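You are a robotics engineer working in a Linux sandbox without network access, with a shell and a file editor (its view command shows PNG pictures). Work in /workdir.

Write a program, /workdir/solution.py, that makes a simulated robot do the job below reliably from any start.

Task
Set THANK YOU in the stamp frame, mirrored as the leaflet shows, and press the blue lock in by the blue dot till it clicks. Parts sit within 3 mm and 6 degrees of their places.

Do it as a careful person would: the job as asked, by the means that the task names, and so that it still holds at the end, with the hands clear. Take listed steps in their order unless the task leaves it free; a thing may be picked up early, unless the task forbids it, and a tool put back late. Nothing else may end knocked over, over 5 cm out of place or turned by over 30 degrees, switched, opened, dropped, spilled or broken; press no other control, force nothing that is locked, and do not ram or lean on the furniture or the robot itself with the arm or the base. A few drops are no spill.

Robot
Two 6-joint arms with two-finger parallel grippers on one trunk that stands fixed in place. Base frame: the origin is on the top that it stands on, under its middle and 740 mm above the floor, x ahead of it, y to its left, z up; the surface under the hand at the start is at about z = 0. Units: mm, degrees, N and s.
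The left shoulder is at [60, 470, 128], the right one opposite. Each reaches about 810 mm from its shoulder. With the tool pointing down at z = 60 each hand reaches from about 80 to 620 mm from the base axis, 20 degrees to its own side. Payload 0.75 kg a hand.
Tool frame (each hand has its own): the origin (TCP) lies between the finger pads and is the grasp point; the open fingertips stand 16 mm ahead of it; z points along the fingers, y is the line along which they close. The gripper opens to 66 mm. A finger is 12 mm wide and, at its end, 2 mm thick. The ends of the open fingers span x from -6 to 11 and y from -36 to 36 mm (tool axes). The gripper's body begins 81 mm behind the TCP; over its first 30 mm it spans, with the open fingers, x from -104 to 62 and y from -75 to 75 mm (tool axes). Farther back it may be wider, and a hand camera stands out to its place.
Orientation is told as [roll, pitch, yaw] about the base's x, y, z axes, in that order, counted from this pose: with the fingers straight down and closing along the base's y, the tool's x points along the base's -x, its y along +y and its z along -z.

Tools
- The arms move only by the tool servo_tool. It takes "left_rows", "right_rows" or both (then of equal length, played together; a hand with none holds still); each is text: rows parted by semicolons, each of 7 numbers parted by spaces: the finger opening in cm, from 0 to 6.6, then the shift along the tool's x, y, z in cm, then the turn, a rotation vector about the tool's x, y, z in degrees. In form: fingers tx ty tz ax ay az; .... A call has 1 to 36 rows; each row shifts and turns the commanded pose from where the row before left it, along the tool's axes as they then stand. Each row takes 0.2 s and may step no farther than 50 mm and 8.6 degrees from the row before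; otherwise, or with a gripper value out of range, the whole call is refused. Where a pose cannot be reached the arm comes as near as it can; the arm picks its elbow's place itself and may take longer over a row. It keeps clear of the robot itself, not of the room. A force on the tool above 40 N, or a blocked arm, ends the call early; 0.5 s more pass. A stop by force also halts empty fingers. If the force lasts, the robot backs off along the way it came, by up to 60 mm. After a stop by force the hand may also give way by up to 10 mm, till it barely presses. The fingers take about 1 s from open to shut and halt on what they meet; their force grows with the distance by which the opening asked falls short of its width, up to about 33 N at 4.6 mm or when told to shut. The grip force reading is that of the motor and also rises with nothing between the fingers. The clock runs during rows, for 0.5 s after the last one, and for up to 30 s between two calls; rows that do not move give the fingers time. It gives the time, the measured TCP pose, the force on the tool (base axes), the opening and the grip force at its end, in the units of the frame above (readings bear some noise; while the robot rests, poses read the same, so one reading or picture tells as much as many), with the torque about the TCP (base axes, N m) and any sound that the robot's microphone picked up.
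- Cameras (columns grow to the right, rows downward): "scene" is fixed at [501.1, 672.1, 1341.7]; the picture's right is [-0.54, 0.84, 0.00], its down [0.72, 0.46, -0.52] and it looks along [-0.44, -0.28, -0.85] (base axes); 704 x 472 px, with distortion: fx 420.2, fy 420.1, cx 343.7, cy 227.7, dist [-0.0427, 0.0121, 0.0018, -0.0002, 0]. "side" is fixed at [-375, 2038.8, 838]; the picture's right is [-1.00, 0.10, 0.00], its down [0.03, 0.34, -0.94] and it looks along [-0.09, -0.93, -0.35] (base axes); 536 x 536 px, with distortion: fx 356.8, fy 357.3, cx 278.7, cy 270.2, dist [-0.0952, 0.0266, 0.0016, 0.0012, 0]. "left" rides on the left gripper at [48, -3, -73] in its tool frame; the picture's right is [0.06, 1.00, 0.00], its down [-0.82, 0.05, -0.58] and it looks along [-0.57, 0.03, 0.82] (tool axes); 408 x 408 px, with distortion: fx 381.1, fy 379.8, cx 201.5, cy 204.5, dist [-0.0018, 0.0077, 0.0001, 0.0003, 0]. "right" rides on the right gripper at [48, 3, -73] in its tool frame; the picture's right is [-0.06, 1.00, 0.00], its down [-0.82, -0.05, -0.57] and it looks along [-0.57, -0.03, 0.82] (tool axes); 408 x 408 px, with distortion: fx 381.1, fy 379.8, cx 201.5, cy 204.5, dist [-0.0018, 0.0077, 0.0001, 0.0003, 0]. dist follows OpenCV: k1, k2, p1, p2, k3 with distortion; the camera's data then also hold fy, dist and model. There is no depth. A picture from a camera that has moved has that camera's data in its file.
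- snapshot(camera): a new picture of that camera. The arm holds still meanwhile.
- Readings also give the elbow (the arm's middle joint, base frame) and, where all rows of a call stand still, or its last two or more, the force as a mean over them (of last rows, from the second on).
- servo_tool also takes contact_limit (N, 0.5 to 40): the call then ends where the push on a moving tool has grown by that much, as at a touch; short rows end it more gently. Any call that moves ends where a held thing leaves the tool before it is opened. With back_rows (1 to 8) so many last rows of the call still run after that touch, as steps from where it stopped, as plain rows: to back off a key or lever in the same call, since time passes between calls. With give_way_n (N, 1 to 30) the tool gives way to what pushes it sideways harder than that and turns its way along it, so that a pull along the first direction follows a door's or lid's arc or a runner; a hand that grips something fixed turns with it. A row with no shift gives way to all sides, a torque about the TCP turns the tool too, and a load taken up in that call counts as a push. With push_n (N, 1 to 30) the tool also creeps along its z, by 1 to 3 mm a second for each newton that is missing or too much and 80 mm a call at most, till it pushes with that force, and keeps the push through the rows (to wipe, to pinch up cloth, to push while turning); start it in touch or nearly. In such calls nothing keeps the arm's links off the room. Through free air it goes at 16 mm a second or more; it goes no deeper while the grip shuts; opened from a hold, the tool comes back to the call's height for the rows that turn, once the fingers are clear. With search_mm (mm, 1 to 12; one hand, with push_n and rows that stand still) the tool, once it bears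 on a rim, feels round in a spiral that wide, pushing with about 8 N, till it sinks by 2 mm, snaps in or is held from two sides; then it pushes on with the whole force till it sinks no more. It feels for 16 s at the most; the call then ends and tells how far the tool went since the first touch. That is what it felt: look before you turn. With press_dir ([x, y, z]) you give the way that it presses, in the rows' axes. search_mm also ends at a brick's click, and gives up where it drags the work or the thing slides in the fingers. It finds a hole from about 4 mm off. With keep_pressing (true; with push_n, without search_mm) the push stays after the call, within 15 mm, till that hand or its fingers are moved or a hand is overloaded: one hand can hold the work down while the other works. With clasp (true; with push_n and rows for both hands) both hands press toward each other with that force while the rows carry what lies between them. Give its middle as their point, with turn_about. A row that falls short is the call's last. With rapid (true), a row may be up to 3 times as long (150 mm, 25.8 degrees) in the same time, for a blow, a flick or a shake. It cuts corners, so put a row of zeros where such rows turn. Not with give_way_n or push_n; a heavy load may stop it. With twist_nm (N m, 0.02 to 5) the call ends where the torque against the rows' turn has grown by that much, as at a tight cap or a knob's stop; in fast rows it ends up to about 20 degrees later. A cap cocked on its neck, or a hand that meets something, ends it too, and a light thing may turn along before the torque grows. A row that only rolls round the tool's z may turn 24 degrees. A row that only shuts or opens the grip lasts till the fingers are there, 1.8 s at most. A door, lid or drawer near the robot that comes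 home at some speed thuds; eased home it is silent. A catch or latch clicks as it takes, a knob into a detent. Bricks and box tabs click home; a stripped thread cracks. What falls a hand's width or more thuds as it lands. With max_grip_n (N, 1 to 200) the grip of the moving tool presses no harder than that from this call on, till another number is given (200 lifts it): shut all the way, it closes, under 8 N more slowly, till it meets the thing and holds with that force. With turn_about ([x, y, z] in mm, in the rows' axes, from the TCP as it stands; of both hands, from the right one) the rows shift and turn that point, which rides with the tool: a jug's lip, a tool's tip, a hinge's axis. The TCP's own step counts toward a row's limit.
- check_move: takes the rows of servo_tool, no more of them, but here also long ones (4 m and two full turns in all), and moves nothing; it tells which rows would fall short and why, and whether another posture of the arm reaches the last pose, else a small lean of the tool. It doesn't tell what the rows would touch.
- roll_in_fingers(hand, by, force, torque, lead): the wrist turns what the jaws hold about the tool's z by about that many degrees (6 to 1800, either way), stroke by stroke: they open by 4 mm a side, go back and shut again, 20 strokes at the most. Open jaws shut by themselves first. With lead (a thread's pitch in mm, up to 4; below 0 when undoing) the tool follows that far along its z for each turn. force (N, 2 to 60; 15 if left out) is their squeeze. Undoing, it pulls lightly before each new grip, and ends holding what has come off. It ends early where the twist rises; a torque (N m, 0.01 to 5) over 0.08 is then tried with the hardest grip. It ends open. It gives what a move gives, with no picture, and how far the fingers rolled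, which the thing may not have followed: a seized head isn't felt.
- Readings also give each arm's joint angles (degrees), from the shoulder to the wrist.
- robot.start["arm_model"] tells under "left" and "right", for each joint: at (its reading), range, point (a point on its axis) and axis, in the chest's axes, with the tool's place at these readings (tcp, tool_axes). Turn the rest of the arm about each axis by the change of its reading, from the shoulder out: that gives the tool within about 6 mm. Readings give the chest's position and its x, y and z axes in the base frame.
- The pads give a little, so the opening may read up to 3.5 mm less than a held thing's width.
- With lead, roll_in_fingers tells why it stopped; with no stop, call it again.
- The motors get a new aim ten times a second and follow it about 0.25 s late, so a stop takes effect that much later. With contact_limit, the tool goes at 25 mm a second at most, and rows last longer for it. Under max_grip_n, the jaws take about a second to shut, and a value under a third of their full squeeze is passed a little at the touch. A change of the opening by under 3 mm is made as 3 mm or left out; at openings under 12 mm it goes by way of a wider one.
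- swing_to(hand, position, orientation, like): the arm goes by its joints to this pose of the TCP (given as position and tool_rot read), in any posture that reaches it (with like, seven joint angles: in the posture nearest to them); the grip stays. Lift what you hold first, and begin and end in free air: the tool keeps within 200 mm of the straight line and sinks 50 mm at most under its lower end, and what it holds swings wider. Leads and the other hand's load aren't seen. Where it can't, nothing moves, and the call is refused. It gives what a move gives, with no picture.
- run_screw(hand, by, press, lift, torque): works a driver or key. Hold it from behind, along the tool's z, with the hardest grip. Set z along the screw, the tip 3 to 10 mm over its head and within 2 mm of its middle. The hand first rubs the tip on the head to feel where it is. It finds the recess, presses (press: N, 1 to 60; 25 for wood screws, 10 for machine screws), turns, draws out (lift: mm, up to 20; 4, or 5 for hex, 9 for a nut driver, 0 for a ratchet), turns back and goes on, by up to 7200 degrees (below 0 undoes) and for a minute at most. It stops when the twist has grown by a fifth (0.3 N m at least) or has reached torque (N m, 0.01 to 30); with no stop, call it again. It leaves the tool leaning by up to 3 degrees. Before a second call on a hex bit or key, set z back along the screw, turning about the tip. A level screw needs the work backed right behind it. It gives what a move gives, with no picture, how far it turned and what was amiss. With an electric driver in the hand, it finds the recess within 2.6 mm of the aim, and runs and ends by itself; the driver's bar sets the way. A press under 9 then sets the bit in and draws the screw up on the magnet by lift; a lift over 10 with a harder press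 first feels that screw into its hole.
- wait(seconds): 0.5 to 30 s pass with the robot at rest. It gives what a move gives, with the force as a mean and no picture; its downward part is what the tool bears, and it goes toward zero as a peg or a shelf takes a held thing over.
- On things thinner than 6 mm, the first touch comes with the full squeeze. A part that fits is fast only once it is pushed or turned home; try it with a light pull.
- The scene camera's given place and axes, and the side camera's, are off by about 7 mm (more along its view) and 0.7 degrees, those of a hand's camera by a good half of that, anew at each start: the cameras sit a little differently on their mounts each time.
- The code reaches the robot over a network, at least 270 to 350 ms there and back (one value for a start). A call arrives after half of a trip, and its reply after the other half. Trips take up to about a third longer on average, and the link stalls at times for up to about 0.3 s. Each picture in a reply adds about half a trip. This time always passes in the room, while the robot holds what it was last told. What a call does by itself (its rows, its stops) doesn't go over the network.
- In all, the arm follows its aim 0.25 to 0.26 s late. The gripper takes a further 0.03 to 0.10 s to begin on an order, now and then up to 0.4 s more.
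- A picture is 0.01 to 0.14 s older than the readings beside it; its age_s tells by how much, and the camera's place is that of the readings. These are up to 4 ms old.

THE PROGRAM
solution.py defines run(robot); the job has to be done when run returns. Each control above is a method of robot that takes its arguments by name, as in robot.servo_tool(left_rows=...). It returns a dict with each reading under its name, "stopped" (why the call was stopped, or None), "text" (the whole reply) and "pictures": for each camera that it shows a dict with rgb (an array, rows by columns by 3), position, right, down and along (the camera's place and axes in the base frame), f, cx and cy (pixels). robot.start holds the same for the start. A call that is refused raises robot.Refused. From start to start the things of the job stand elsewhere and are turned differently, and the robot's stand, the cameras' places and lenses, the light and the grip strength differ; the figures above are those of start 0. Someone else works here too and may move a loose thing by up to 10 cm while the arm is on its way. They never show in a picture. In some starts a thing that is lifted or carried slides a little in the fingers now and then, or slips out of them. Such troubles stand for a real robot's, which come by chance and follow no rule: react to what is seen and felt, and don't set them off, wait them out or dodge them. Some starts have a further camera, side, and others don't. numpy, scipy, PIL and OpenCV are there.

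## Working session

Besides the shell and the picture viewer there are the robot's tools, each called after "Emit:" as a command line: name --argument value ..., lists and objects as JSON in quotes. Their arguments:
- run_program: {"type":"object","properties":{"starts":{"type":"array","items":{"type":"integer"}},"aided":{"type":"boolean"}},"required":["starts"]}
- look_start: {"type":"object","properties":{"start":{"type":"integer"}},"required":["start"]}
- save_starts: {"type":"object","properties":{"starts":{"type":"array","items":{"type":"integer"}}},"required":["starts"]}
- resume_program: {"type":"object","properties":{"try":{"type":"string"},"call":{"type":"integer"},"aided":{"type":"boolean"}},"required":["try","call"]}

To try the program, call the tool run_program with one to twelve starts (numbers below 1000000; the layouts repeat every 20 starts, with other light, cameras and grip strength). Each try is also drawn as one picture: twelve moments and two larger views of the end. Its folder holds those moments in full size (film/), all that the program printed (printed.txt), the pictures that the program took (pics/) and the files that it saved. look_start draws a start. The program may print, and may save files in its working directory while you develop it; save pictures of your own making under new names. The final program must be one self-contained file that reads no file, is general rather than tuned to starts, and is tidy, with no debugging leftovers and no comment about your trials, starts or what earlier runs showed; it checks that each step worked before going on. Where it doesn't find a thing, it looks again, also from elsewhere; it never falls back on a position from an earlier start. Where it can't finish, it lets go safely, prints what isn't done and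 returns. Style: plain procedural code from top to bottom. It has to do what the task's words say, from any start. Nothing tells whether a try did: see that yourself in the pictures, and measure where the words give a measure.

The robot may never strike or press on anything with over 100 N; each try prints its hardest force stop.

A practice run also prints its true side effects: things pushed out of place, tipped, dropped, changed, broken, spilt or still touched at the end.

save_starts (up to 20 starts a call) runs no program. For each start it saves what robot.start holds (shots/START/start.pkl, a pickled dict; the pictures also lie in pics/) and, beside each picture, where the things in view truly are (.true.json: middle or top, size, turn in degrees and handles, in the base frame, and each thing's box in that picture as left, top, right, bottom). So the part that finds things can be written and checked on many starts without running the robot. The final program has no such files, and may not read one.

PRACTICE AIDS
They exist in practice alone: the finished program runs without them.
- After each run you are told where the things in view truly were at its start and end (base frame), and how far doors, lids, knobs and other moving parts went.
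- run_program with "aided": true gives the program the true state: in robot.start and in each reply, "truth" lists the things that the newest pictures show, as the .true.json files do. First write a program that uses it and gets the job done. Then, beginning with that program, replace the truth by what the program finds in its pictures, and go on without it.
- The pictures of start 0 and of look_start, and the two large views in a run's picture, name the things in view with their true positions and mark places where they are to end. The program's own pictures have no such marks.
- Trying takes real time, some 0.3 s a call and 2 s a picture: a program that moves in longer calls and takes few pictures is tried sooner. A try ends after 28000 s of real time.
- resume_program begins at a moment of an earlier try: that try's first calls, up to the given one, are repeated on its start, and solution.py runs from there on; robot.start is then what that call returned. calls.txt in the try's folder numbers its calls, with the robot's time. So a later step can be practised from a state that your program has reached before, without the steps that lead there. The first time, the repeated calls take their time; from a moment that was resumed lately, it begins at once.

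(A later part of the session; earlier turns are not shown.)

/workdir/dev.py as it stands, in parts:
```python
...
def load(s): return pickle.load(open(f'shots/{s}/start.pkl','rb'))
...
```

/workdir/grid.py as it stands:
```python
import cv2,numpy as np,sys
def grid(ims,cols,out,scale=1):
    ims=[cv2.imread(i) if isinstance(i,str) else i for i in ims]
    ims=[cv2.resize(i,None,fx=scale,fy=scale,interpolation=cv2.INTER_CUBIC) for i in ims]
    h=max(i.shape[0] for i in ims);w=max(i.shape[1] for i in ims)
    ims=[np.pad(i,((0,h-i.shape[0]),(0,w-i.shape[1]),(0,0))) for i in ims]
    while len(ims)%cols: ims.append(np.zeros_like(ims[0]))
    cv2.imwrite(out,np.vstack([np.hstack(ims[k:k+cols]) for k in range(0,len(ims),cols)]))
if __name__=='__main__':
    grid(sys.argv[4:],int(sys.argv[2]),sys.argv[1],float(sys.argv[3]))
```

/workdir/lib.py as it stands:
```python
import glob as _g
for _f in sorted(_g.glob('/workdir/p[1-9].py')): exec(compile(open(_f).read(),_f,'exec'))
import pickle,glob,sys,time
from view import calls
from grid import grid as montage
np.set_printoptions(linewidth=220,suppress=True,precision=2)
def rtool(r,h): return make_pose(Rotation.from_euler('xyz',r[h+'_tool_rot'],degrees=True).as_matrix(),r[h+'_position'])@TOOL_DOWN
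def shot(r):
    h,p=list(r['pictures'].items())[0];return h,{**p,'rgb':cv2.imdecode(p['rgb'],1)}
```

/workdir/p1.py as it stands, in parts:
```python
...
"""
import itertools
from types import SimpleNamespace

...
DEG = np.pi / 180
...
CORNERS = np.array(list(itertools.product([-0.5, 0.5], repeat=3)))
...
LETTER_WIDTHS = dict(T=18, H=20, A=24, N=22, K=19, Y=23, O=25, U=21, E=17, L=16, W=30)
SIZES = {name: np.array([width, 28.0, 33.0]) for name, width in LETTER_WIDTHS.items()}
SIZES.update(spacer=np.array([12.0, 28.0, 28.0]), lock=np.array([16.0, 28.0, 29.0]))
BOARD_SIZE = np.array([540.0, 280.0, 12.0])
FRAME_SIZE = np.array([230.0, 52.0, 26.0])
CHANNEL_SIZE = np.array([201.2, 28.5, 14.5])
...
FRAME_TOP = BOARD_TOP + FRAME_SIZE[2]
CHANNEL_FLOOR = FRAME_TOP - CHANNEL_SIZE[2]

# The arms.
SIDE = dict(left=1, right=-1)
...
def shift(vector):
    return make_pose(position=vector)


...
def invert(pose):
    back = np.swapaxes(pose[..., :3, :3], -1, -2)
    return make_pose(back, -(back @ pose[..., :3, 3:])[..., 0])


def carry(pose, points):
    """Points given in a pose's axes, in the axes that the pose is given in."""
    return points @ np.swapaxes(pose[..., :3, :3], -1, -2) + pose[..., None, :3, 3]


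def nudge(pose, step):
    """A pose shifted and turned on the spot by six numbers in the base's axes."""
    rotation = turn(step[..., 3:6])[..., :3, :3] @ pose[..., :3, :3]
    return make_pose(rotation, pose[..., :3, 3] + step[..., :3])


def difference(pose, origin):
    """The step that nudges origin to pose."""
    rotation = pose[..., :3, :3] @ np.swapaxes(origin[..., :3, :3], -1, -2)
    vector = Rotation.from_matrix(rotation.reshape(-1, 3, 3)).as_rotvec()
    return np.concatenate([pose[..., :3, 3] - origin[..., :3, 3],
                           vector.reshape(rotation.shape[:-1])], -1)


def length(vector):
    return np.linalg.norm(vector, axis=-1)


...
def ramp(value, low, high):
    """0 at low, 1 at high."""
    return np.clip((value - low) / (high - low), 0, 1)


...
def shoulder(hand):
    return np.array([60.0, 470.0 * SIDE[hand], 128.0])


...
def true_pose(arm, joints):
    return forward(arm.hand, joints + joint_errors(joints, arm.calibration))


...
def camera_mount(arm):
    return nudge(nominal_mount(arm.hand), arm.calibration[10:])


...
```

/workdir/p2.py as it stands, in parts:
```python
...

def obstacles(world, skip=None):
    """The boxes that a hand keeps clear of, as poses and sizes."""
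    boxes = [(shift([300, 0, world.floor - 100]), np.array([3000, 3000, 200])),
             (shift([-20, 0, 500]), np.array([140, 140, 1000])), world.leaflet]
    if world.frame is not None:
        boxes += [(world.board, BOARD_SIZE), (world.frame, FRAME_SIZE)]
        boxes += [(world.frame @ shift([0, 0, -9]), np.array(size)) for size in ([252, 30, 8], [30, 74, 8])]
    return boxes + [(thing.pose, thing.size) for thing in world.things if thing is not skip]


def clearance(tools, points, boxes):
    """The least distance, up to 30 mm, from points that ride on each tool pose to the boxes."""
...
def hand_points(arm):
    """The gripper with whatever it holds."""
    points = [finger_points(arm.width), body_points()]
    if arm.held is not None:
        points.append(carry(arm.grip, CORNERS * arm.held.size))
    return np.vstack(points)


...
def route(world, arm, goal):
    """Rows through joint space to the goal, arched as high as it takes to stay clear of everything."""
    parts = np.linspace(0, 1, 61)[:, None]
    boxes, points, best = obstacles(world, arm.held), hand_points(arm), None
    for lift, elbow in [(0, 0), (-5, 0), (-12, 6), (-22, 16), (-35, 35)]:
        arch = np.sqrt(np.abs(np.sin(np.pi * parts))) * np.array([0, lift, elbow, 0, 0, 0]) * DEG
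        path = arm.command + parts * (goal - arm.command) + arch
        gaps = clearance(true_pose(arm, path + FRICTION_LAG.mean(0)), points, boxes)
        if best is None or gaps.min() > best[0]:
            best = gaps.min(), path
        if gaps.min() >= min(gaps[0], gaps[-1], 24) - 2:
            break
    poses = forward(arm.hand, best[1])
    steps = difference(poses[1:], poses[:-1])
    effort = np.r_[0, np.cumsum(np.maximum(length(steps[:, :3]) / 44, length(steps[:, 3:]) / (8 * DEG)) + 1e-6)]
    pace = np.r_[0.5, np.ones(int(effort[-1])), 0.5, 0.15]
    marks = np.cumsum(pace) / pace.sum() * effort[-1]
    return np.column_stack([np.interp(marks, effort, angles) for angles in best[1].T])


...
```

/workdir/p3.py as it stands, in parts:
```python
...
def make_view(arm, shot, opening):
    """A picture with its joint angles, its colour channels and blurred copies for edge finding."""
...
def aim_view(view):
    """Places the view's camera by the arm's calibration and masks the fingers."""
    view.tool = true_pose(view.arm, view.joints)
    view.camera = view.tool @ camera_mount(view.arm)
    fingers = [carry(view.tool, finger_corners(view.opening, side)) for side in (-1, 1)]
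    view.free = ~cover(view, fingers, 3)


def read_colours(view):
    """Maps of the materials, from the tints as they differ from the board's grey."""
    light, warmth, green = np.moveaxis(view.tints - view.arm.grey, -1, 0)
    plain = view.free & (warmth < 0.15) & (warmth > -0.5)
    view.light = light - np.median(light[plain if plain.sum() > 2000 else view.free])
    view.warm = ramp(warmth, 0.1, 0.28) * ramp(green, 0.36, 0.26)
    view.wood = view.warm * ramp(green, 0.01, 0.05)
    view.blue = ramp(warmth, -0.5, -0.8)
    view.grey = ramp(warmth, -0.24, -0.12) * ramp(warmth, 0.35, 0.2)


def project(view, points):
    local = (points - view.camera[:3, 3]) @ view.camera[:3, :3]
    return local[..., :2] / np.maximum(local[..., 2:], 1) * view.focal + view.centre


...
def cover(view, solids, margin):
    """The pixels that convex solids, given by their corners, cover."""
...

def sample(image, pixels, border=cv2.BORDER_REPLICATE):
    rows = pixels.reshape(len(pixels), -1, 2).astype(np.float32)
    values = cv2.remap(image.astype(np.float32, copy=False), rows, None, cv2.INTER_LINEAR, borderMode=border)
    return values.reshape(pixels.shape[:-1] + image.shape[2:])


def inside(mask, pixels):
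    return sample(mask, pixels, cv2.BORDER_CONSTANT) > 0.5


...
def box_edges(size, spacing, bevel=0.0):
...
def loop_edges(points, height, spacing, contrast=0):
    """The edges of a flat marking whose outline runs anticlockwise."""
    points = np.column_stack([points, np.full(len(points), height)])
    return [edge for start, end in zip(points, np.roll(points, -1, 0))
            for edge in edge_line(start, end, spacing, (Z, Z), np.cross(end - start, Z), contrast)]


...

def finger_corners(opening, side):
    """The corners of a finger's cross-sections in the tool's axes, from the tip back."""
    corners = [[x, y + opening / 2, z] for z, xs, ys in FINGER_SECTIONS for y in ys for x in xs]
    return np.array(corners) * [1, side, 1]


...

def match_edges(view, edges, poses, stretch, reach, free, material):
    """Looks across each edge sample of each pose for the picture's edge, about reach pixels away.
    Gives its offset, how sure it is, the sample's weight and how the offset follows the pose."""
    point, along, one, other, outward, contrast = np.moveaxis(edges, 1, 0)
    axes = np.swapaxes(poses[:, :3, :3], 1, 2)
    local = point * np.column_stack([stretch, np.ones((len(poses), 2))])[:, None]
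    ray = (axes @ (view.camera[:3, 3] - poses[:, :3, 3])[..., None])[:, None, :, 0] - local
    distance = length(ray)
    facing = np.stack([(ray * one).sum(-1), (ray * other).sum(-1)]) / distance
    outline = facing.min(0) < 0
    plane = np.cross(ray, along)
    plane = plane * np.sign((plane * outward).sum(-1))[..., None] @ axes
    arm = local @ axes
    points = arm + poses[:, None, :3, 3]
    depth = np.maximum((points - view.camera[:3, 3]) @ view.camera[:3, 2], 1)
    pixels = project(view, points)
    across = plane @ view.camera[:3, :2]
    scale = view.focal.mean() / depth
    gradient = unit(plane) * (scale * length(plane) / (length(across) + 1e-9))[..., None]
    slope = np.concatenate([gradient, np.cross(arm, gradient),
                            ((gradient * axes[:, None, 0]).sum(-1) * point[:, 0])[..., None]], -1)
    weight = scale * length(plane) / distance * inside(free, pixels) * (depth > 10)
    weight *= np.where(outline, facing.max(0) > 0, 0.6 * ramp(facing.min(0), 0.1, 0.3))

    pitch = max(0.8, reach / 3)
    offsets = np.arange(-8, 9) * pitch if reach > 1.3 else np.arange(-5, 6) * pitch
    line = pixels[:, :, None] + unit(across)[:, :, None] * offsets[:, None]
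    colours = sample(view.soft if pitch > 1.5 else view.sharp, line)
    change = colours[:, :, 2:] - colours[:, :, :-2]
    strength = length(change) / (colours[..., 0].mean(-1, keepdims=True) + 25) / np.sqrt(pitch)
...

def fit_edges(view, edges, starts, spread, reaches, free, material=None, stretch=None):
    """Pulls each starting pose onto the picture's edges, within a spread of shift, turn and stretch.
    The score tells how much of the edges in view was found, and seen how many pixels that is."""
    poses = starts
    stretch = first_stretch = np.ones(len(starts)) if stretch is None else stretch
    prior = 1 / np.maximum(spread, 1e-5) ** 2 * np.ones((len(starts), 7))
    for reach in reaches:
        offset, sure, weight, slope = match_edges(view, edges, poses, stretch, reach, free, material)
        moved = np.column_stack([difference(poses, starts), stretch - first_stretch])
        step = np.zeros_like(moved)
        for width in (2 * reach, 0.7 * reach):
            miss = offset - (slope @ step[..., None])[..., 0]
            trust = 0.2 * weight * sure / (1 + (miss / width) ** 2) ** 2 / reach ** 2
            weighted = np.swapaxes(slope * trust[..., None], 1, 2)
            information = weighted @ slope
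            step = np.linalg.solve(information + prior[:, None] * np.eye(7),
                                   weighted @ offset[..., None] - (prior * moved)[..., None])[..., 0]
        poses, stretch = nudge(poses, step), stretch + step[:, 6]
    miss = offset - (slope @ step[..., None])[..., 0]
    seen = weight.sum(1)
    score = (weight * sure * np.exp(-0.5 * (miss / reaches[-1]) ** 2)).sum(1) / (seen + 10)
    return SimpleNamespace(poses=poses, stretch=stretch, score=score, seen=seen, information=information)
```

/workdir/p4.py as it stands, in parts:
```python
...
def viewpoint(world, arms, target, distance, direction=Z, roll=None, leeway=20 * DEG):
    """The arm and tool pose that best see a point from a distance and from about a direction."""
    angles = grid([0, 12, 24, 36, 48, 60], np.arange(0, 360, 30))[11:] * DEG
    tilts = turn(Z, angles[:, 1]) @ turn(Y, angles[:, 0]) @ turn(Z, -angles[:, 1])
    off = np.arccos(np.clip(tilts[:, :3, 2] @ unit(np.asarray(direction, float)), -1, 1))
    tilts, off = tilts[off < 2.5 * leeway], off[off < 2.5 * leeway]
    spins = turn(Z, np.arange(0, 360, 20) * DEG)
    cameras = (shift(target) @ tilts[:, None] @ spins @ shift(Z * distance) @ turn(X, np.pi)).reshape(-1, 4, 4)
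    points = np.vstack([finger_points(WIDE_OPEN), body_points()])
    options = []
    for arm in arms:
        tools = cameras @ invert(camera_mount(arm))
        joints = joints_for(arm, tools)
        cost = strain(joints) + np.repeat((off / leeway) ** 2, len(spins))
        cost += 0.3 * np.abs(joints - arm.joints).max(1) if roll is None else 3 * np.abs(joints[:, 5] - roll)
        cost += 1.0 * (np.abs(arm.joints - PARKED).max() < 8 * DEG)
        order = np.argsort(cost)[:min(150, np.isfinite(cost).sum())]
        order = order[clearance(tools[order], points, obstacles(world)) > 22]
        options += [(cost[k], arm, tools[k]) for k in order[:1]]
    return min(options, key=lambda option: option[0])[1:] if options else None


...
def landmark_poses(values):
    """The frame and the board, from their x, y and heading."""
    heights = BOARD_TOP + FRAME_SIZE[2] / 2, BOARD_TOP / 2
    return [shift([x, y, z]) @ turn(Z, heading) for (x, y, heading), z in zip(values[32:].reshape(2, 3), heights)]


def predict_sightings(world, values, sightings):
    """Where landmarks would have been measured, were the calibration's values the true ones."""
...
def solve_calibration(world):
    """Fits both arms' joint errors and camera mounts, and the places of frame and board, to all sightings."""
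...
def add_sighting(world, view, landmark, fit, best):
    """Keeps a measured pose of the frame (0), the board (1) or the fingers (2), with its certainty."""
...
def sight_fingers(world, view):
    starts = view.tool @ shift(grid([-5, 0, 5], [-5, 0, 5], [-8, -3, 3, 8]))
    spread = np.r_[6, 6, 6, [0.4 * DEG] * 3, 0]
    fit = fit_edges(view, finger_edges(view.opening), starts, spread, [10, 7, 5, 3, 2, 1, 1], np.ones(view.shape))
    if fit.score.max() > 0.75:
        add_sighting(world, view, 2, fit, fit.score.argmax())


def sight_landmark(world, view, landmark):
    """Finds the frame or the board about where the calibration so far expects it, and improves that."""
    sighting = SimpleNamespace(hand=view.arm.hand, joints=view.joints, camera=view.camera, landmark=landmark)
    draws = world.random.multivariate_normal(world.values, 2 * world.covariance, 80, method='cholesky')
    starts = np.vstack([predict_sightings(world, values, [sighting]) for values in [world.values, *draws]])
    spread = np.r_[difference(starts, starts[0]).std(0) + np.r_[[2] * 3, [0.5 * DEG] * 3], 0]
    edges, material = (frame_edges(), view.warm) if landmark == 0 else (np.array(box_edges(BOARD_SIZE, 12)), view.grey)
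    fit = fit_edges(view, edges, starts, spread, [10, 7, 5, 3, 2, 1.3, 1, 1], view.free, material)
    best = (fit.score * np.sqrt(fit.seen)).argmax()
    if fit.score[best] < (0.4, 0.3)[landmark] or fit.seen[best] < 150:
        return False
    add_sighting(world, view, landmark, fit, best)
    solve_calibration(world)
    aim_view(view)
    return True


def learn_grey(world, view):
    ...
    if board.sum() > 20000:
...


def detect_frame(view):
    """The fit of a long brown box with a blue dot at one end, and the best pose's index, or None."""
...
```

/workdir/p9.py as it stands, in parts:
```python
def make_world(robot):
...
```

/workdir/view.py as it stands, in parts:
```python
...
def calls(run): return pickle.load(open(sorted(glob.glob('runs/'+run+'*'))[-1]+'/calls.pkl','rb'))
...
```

```bash
cd /workdir && python - <<'E'
s=open('p1.py').read()
s=s.replace('''BOARD_SIZE =''','''ARC = np.column_stack([np.cos(np.linspace(0, 2 * np.pi, 33)), np.sin(np.linspace(0, 2 * np.pi, 33))])
# The strokes of the mirrored letters, in a square from -1 to 1.
STROKES = dict(
    A=[[(-1, -1), (0, 1), (1, -1)], [(-0.67, -0.35), (0.67, -0.35)]],
    E=[[(-1, 1), (1, 1), (1, -1), (-1, -1)], [(1, 0), (-0.65, 0)]],
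    H=[[(-1, 1), (-1, -1)], [(1, 1), (1, -1)], [(-1, 0), (1, 0)]],
    K=[[(1, 1), (1, -1)], [(-1, 1), (1, -0.2)], [(0.35, 0.19), (-1, -1)]],
    L=[[(1, 1), (1, -1), (-1, -1)]],
    N=[[(-1, 1), (-1, -1), (1, 1), (1, -1)]],
    O=[ARC],
    T=[[(-1, 1), (1, 1)], [(0, 1), (0, -1)]],
    U=[[(-1, 1), *(ARC[16:] * [1, 0.7] - [0, 0.3]), (1, 1)]],
    W=[[(-1, 1), (-0.5, -1), (0, 0.6), (0.5, -1), (1, 1)]],
    Y=[[(-1, 1), (0, 0), (1, 1)], [(0, 0), (0, -1)]])
INK_HEIGHT = 17.8
BOARD_SIZE =''',1)
s=s.replace('import itertools\n','import functools\nimport itertools\n')
open('p1.py','w').write(s)
s=open('p3.py').read()
s=s.replace('''    view.free = ~cover(view, fingers, 3)
''','''    view.free = ~cover(view, fingers, 4)
''')
s=s.replace('''def sample(image''','''def depth_map(view, boxes):
    """How far the view reaches in each pixel before it meets a box or a finger."""
    depth = np.where(view.free, 5000, 0).astype(np.float32)
    for pose, size in boxes:
        rows, columns = np.nonzero(cover(view, [carry(pose, CORNERS * size)], 0))
        eye = invert(pose) @ view.camera
        rays = np.column_stack([(np.column_stack([columns, rows]) - view.centre) / view.focal, np.ones(len(rows))])
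        rays = rays @ eye[:3, :3].T + 1e-9
        entry = ((-np.sign(rays) * size / 2 - eye[:3, 3]) / rays).max(1)
        depth[rows, columns] = np.minimum(depth[rows, columns], entry)
    return cv2.erode(depth, np.ones((3, 3), np.uint8))


def in_sight(view, depth, points):
    reach = sample(depth, project(view, points), cv2.BORDER_CONSTANT, cv2.INTER_NEAREST)
    distance = (points - view.camera[:3, 3]) @ view.camera[:3, 2]
    return (distance > 10) & (distance < reach + 5)


def sample(image''')
s=s.replace("def sample(image, pixels, border=cv2.BORDER_REPLICATE):","def sample(image, pixels, border=cv2.BORDER_REPLICATE, method=cv2.INTER_LINEAR):").replace("rows, None, cv2.INTER_LINEAR,","rows, None, method,")
s=s.replace("reach, free, material):","reach, depth, material):").replace("reaches, free, material=None","reaches, depth, material=None").replace("reach, free, material)","reach, depth, material)")
s=s.replace('''    depth = np.maximum((points - view.camera[:3, 3]) @ view.camera[:3, 2], 1)
''','').replace("scale = view.focal.mean() / depth","scale = view.focal.mean() / np.maximum((points - view.camera[:3, 3]) @ view.camera[:3, 2], 1)")
s=s.replace("inside(free, pixels) * (depth > 10)","in_sight(view, depth, points)")
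s=s.replace('''def finger_corners''','''@functools.cache
def ink_picture(letter):
    """A letter's face at 8 pixels a mm, with y growing along the rows."""
    picture = np.zeros((257, 257), np.uint8)
    for stroke in STROKES[letter]:
        points = np.array(stroke) * [LETTER_WIDTHS[letter] / 2 - 4, 9.5] * 8 + 128
        cv2.polylines(picture, [np.round(points).astype(np.int32)], False, 1, 25)
    return picture


@functools.cache
def part_edges(name):
    edges = box_edges(SIZES[name], 4, 0.25)
    if name in STROKES:
        for contour in cv2.findContours(ink_picture(name), cv2.RETR_LIST, cv2.CHAIN_APPROX_NONE)[0]:
            edges += loop_edges((contour[::-22, 0] - 128) / 8, INK_HEIGHT, 4, 1)
    return np.array(edges)


def finger_corners''')
s=s.replace('''    view.grey = ramp''','''    view.white = ramp(np.abs(warmth), 0.3, 0.18)
    view.grey = ramp''')
open('p3.py','w').write(s)
s=open('p4.py').read()
s=s.replace("np.ones(view.shape))","np.full(view.shape, 5000.0))").replace("1, 1], view.free,","1, 1], depth_map(view, []),")
s=s.replace("clearance(tools[order], points, obstacles(world)) > 22]","clearance(tools[order], points, obstacles(world) + [slab(PARTS_TOP)]) > 14]")
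open('p4.py','w').write(s)
s=open('p2.py').read()
s=s.replace('''def obstacles(''','''def slab(top):
    return shift([300, 0, top - 100]), np.array([3000, 3000, 200])


def obstacles(''').replace("[(shift([300, 0, world.floor - 100]), np.array([3000, 3000, 200])),\n             (shift","[slab(world.floor), (shift")
s=s.replace("boxes, points, best = obstacles(world, arm.held), hand_points(arm), None","boxes, points, best = obstacles(world, arm.held) + [slab(PARTS_TOP)], hand_points(arm), None")
open('p2.py','w').write(s)
s=open('p1.py').read()
s=s.replace("CHANNEL_FLOOR = FRAME_TOP - CHANNEL_SIZE[2]\n","CHANNEL_FLOOR = FRAME_TOP - CHANNEL_SIZE[2]\nPARTS_TOP = 48.0\n")
open('p1.py','w').write(s)
E
cat > mkdata.py <<'E'
# re-run the calibration on logged pictures and cache it
from lib import *
class R: pass
for run in sorted(glob.glob('runs/009*')+glob.glob('runs/010*')):
    st,L=calls(run[5:]);r=R();r.start=st;w=make_world(r);S=[(i+1,rep) for i,(n,k,rep) in enumerate(L) if n=='snapshot']
    seen={h:0 for h in SIDE};sc=[]
    for j,(i,rep) in enumerate(S[:27]):
        h,p=shot(rep);arm=w.arms[h=='right'];v=make_view(arm,p,66)
        if j==0:
            arm.grey=np.median(v.tints[v.free],0);read_colours(v);f=detect_frame(v);fr=f[0].poses[f[1]];hd=np.arctan2(fr[1,0],fr[0,0]);w.frame_seat=-75
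            w.values=np.r_[np.zeros(32),fr[:2,3],hd,(fr@shift([0,75,0]))[:2,3],hd];w.sightings=[];add_sighting(w,v,0,*f);solve_calibration(w);continue
        read_colours(v);learn_grey(w,v)
        if j<15: sight_fingers(w,v)
        a=sight_landmark(w,v,0);seen[h]+=a;b=seen[h]>1 and sight_landmark(w,v,1);sc.append('FBb-'[0 if a and b else 1 if b else 2 if a else 3])
    E=(np.array([s.root for s in w.sightings])@difference(predict_sightings(w,w.values,w.sightings),np.array([s.pose for s in w.sightings]))[...,None])[...,0]
    lm=np.array([s.landmark for s in w.sightings])
    print(run[5:],''.join(sc),w.values[32:]/[1,1,DEG,1,1,DEG],'chi',[np.median(length(E[lm==k])).round(1) for k in range(3)],length(E).max().round(1),(lm==2).sum(),np.degrees(w.values[:10]).round(1),np.degrees(w.values[16:26]).round(1))
    w.robot=None;pickle.dump(w,open('/tmp/w_'+run.split('start')[1]+'.pkl','wb'))
E
time python mkdata.py
```

```text
009_start1 bFFFFFFbFFFFFFFFFBBFFFFBFF [277.34  29.96 -89.91 352.58  29.97 -89.91] chi [np.float64(1.5), np.float64(0.8), np.float64(0.5)] 8.2 14 [ 0.2 -0.6  0.7 -0.1  0.3  1.2  0.   0.4 -0.1  0. ] [ 0.3 -0.3 -0.1 -0.8  0.8 -1.7  0.1  0.7 -0.2  0.1]
010_start22 bFFFFFFbFFFFFFFFFBBFFFFBFF [278.64  28.55 -90.15 353.86  28.52 -90.15] chi [np.float64(1.6), np.float64(0.7), np.float64(0.3)] 3.5 14 [ 0.3 -0.3 -0.  -1.8  0.1  1.4 -0.2  0.2 -0.2  0. ] [ 0.1 -0.7  0.6 -1.   0.1 -2.2  0.2  0.3 -0.2  0.1]
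010_start24 bFFFFFFbFFFFFFFFFBBFFFFBFF [280.78  27.86 -89.8  355.68  28.39 -89.77] chi [np.float64(1.6), np.float64(0.7), np.float64(0.4)] 14.5 14 [ 1.6 -0.5  0.  -4.4  0.1  3.1 -0.   0.2 -0.3  0. ] [ 0.9  0.2  0.3 -2.5 -0.8 -1.7  0.6 -0.1 -0.2 -0. ]
010_start26 bFFFFFFbFFFFFFFFBBBFFFFBFF [275.66  29.2  -90.11 350.51  29.02 -90.1 ] chi [np.float64(1.6), np.float64(0.7), np.float64(0.5)] 11.8 14 [-0.1 -0.2  0.4  0.1  0.8 -1.7  0.   0.4 -0.1 -0. ] [-0.  -0.4  0.6 -0.4  1.3 -3.2  0.5  0.4 -0.3  0. ]
010_start27 bFFFFFFbFFFFFFFFFBBFFFFBFF [278.91  28.02 -90.1  353.86  27.91 -90.1 ] chi [np.float64(1.9), np.float64(0.6), np.float64(0.4)] 12.2 14 [ 0.3 -0.2  0.1 -1.1  0.1 -0.8 -0.1  0.5 -0.2 -0. ] [ 0.4  0.1 -0.3 -1.7  1.7 -4.3  0.4  0.2 -0.4  0.1]
010_start31 bFFFFFFbFFFFFFFFFBBFFFBBBF [288.29  30.91 -89.88 363.29  31.16 -89.89] chi [np.float64(1.5), np.float64(0.6), np.float64(0.5)] 3.4 14 [-0.2 -0.1  0.   1.  -2.4  1.3 -0.2  0.2 -0.2  0. ] [-0.5 -0.2 -0.1  1.6 -2.2  4.7  0.1  0.3 -0.1 -0. ]
010_start34 bFFFFFFbFFFFFFFFFBBFFFFBFF [279.58  32.06 -89.53 354.39  32.56 -89.57] chi [np.float64(1.5), np.float64(0.8), np.float64(0.7)] 4.6 14 [-0.4  0.4 -0.   3.   0.9 -2.4  0.1  0.3  0.1 -0.1] [ 0.2  0.2 -0.7  0.6 -0.1  3.2 -0.3  0.3 -0.   0. ]Traceback (most recent call last):
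  File "/workdir/mkdata.py", line 10, in <module>
    arm.grey=np.median(v.tints[v.free],0);read_colours(v);f=detect_frame(v);fr=f[0].poses[f[1]];hd=np.arctan2(fr[1,0],fr[0,0]);w.frame_seat=-75
                                                                               ~^^^
TypeError: 'NoneType' object is not subscriptable

real	2m28.157s
user	2m48.828s
sys	0m11.546s
```

```bash
cd /workdir && python - <<'E'
from lib import *
import copy
for s in (31,26,24):
    w=pickle.load(open(f'/tmp/w_{s}.pkl','rb'))
    print(s,'sd frame',np.sqrt(np.diag(w.covariance))[32:35]/[1,1,DEG],'sd arm',np.sqrt(np.diag(w.covariance))[:10]/DEG)
    D=difference(predict_sightings(w,w.values,w.sightings),np.array([s.pose for s in w.sightings]))
    E=(np.array([s.root for s in w.sightings])@D[...,None])[...,0]
    for k,(g,d,e) in enumerate(zip(w.sightings,D,E)):
        if length(e)>2.2: print('  ',k,g.hand,g.landmark,d/[1,1,1,DEG,DEG,DEG],length(e).round(1))
st,L=calls('010_start35');r=SimpleNamespace(start=st);w=make_world(r)
ims=[]
for n,k,rep in L[:6]:
    if n=='snapshot':
        h,p=shot(rep);v=make_view(w.arms[0],p,66);w.arms[0].grey=np.median(v.tints[v.free],0);read_colours(v)
        brown=(view:=v).warm>0.5;brown&=(view.light < -0.15) & (view.wood < 0.5) & view.free
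        ims+=[p['rgb'][:,:,::-1],np.dstack([brown*255,v.blue*255,v.free*90]).astype(np.uint8)];print(w.arms[0].grey)
montage(ims,4,'v/a.png')
E
```

```text
31 sd frame [0.45 0.47 0.06] sd arm [0.06 0.08 0.11 0.05 0.04 0.09 0.24 0.38 0.09 0.08]
   13 left 0 [-0.58  0.97  0.65 -0.11 -0.57 -0.12] 3.4
   22 right 0 [-0.46  0.41  0.59 -0.32 -0.78 -0.13] 2.2
   41 right 0 [-0.07 -0.69  0.97 -0.01  0.67  0.06] 2.5
   51 left 0 [-0.47 -0.84  2.07 -0.01  0.31  0.01] 2.5
   53 left 0 [ 0.86 -0.46  1.15  0.13  0.43  0.05] 2.4
26 sd frame [0.5  0.48 0.07] sd arm [0.06 0.08 0.12 0.04 0.05 0.1  0.23 0.4  0.09 0.08]
   7 left 0 [ 0.15 -0.22  0.61  0.61 -0.01 -0.23] 3.1
   13 left 0 [-0.43  1.18  1.    0.05 -0.95 -0.03] 4.3
   22 right 0 [-0.59  0.22  1.28 -0.93 -1.12 -0.23] 3.1
   24 right 0 [-1.75  0.95  1.46  0.21  0.16  0.3 ] 2.5
   25 right 1 [-4.21  4.41 -0.07 -0.22 -1.02  0.01] 11.8
   27 right 0 [ 0.65 -0.68  0.93 -0.42 -0.26  0.13] 3.3
   33 right 0 [-0.3  -0.96  0.69 -0.06 -0.99  0.04] 3.8
   40 right 1 [-0.44 -1.59 -1.12 -0.18  0.04 -0.42] 3.6
24 sd frame [0.49 0.47 0.07] sd arm [0.06 0.08 0.12 0.04 0.05 0.1  0.25 0.39 0.09 0.08]
   4 left 0 [-1.22 -0.35  1.97 -0.24  0.31 -0.11] 3.0
   13 left 0 [-0.07  1.57  1.01 -0.26 -0.67 -0.11] 4.4
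   22 right 0 [-0.27  0.06  0.15 -0.58 -1.18 -0.14] 3.4
   24 right 0 [-1.7   0.18  0.49 -0.36 -0.32 -0.05] 3.4
   25 right 1 [-4.29 -1.5  -0.57 -0.41 -1.54 -0.06] 14.5
   27 right 0 [ 0.39 -0.59  0.75 -0.12 -0.62 -0.01] 3.3
   30 right 0 [ 1.06  0.56  1.59  0.1  -0.56 -0.08] 3.7
   33 right 0 [-0.17 -1.16  0.14 -0.05 -1.2  -0.01] 4.6
   34 right 1 [ 0.06  2.54 -0.52 -0.42 -0.72 -0.  ] 2.3
   39 right 0 [-0.07 -0.2  -0.23 -0.3  -0.42 -0.09] 2.3
   41 right 0 [-0.65 -0.36 -0.72 -0.18  0.25  0.03] 2.3
   47 right 1 [ 2.03  0.86 -2.58 -0.33  0.21 -0.  ] 2.8
   55 left 0 [ 0.1   0.5  -1.58 -0.18 -0.08 -0.06] 2.3
[ 5.26  0.01 -0.  ]
[ 5.32  0.04 -0.  ]
```

View /workdir/v/a.png

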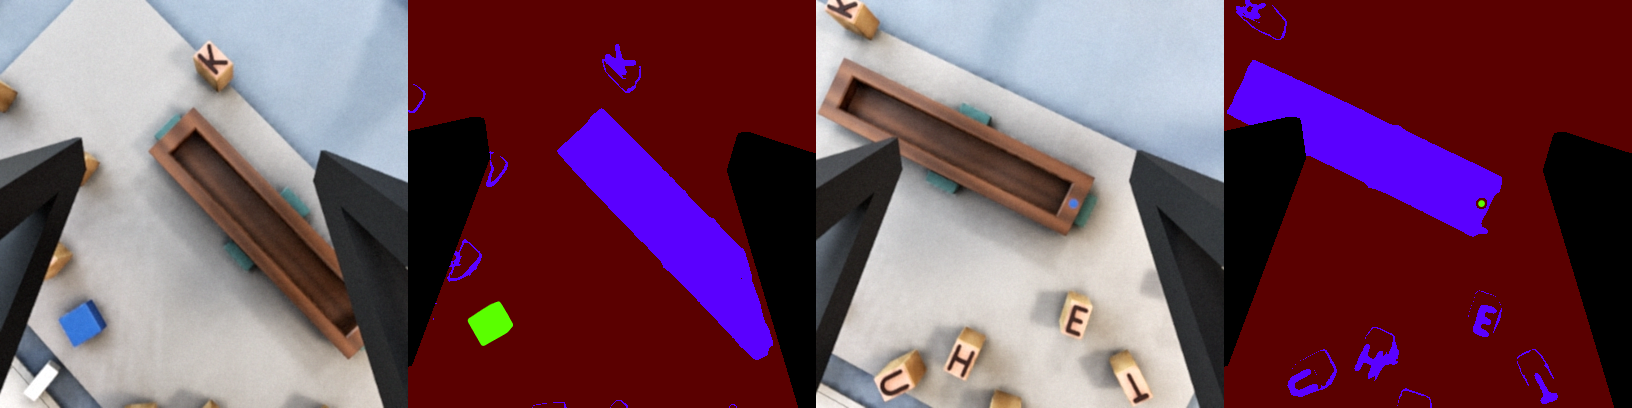

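```bash
cd /workdir && cat > /tmp/t.py <<'E'
from lib import *
for s in (1,22,24,26,27,31,34):
    w=pickle.load(open(f'/tmp/w_{s}.pkl','rb'))
    meas=np.array([g.pose for g in w.sightings]);roots=np.array([g.root for g in w.sightings]);S=w.sightings
    sp=np.r_[np.array([1.3, 1.3, 1.3, 3, 3, 3, 1, 0.8, 0.7, 0.5]) * DEG, 3, 3, 4.5, [0.3 * DEG] * 3]
    def res(x,mode):
        P=landmark_poses(x[:38]);o=np.zeros((len(S),4,4))
        for a,h in enumerate(SIDE):
            m=[k for k,g in enumerate(S) if g.hand==h];tr=SimpleNamespace(hand=h,calibration=x[16*a:16*a+16])
            T=nudge(shift(shoulder(h)),x[38+6*a:44+6*a]*mode)@shift(-shoulder(h))@true_pose(tr,np.array([S[k].joints for k in m]))
            o[m]=np.array([S[k].camera for k in m])@invert(T@camera_mount(tr))@np.array([[*P,t][S[k].landmark] for k,t in zip(m,T)])
        e=(roots@difference(o,meas)[...,None])[...,0];e/=(1+(e**2).sum(1,keepdims=True)/16)**.25
        return np.r_[e.ravel(),x[:32]/np.tile(sp,2),x[38:]/np.tile([5,5,5,.01,.01,.01],2),(x[32:35]-[280,30,-90*DEG])/[.3,.3,.002]*(mode[0]>0)]
    for mode in([0]*6,[1,1,1,0,0,0],[1,1,1,1,1,0]):
        f=least_squares(res,np.r_[w.values,np.zeros(12)],args=(np.array(mode),),x_scale='jac',max_nfev=12)
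        print(s,round(2*f.cost),f.x[38:]/np.tile([1,1,1,DEG,DEG,DEG],2) if mode[0] else '',(f.x[[0,1,2,16,17,18]]/DEG).round(1))
E
PYTHONPATH=. python /tmp/t.py
```

```text
Traceback (most recent call last):
  File "/tmp/t.py", line 1, in <module>
    from lib import *
  File "/workdir/lib.py", line 2, in <module>
    for _f in sorted(_g.glob('/workdir/p[1-9].py')): exec(compile(open(_f).read(),_f,'exec'))
                                                     ~~~~^^^^^^^^^^^^^^^^^^^^^^^^^^^^^^^^^^^^
  File "/workdir/p1.py", line 15, in <module>
    import cv2
ModuleNotFoundError: No module named 'cv2'
```

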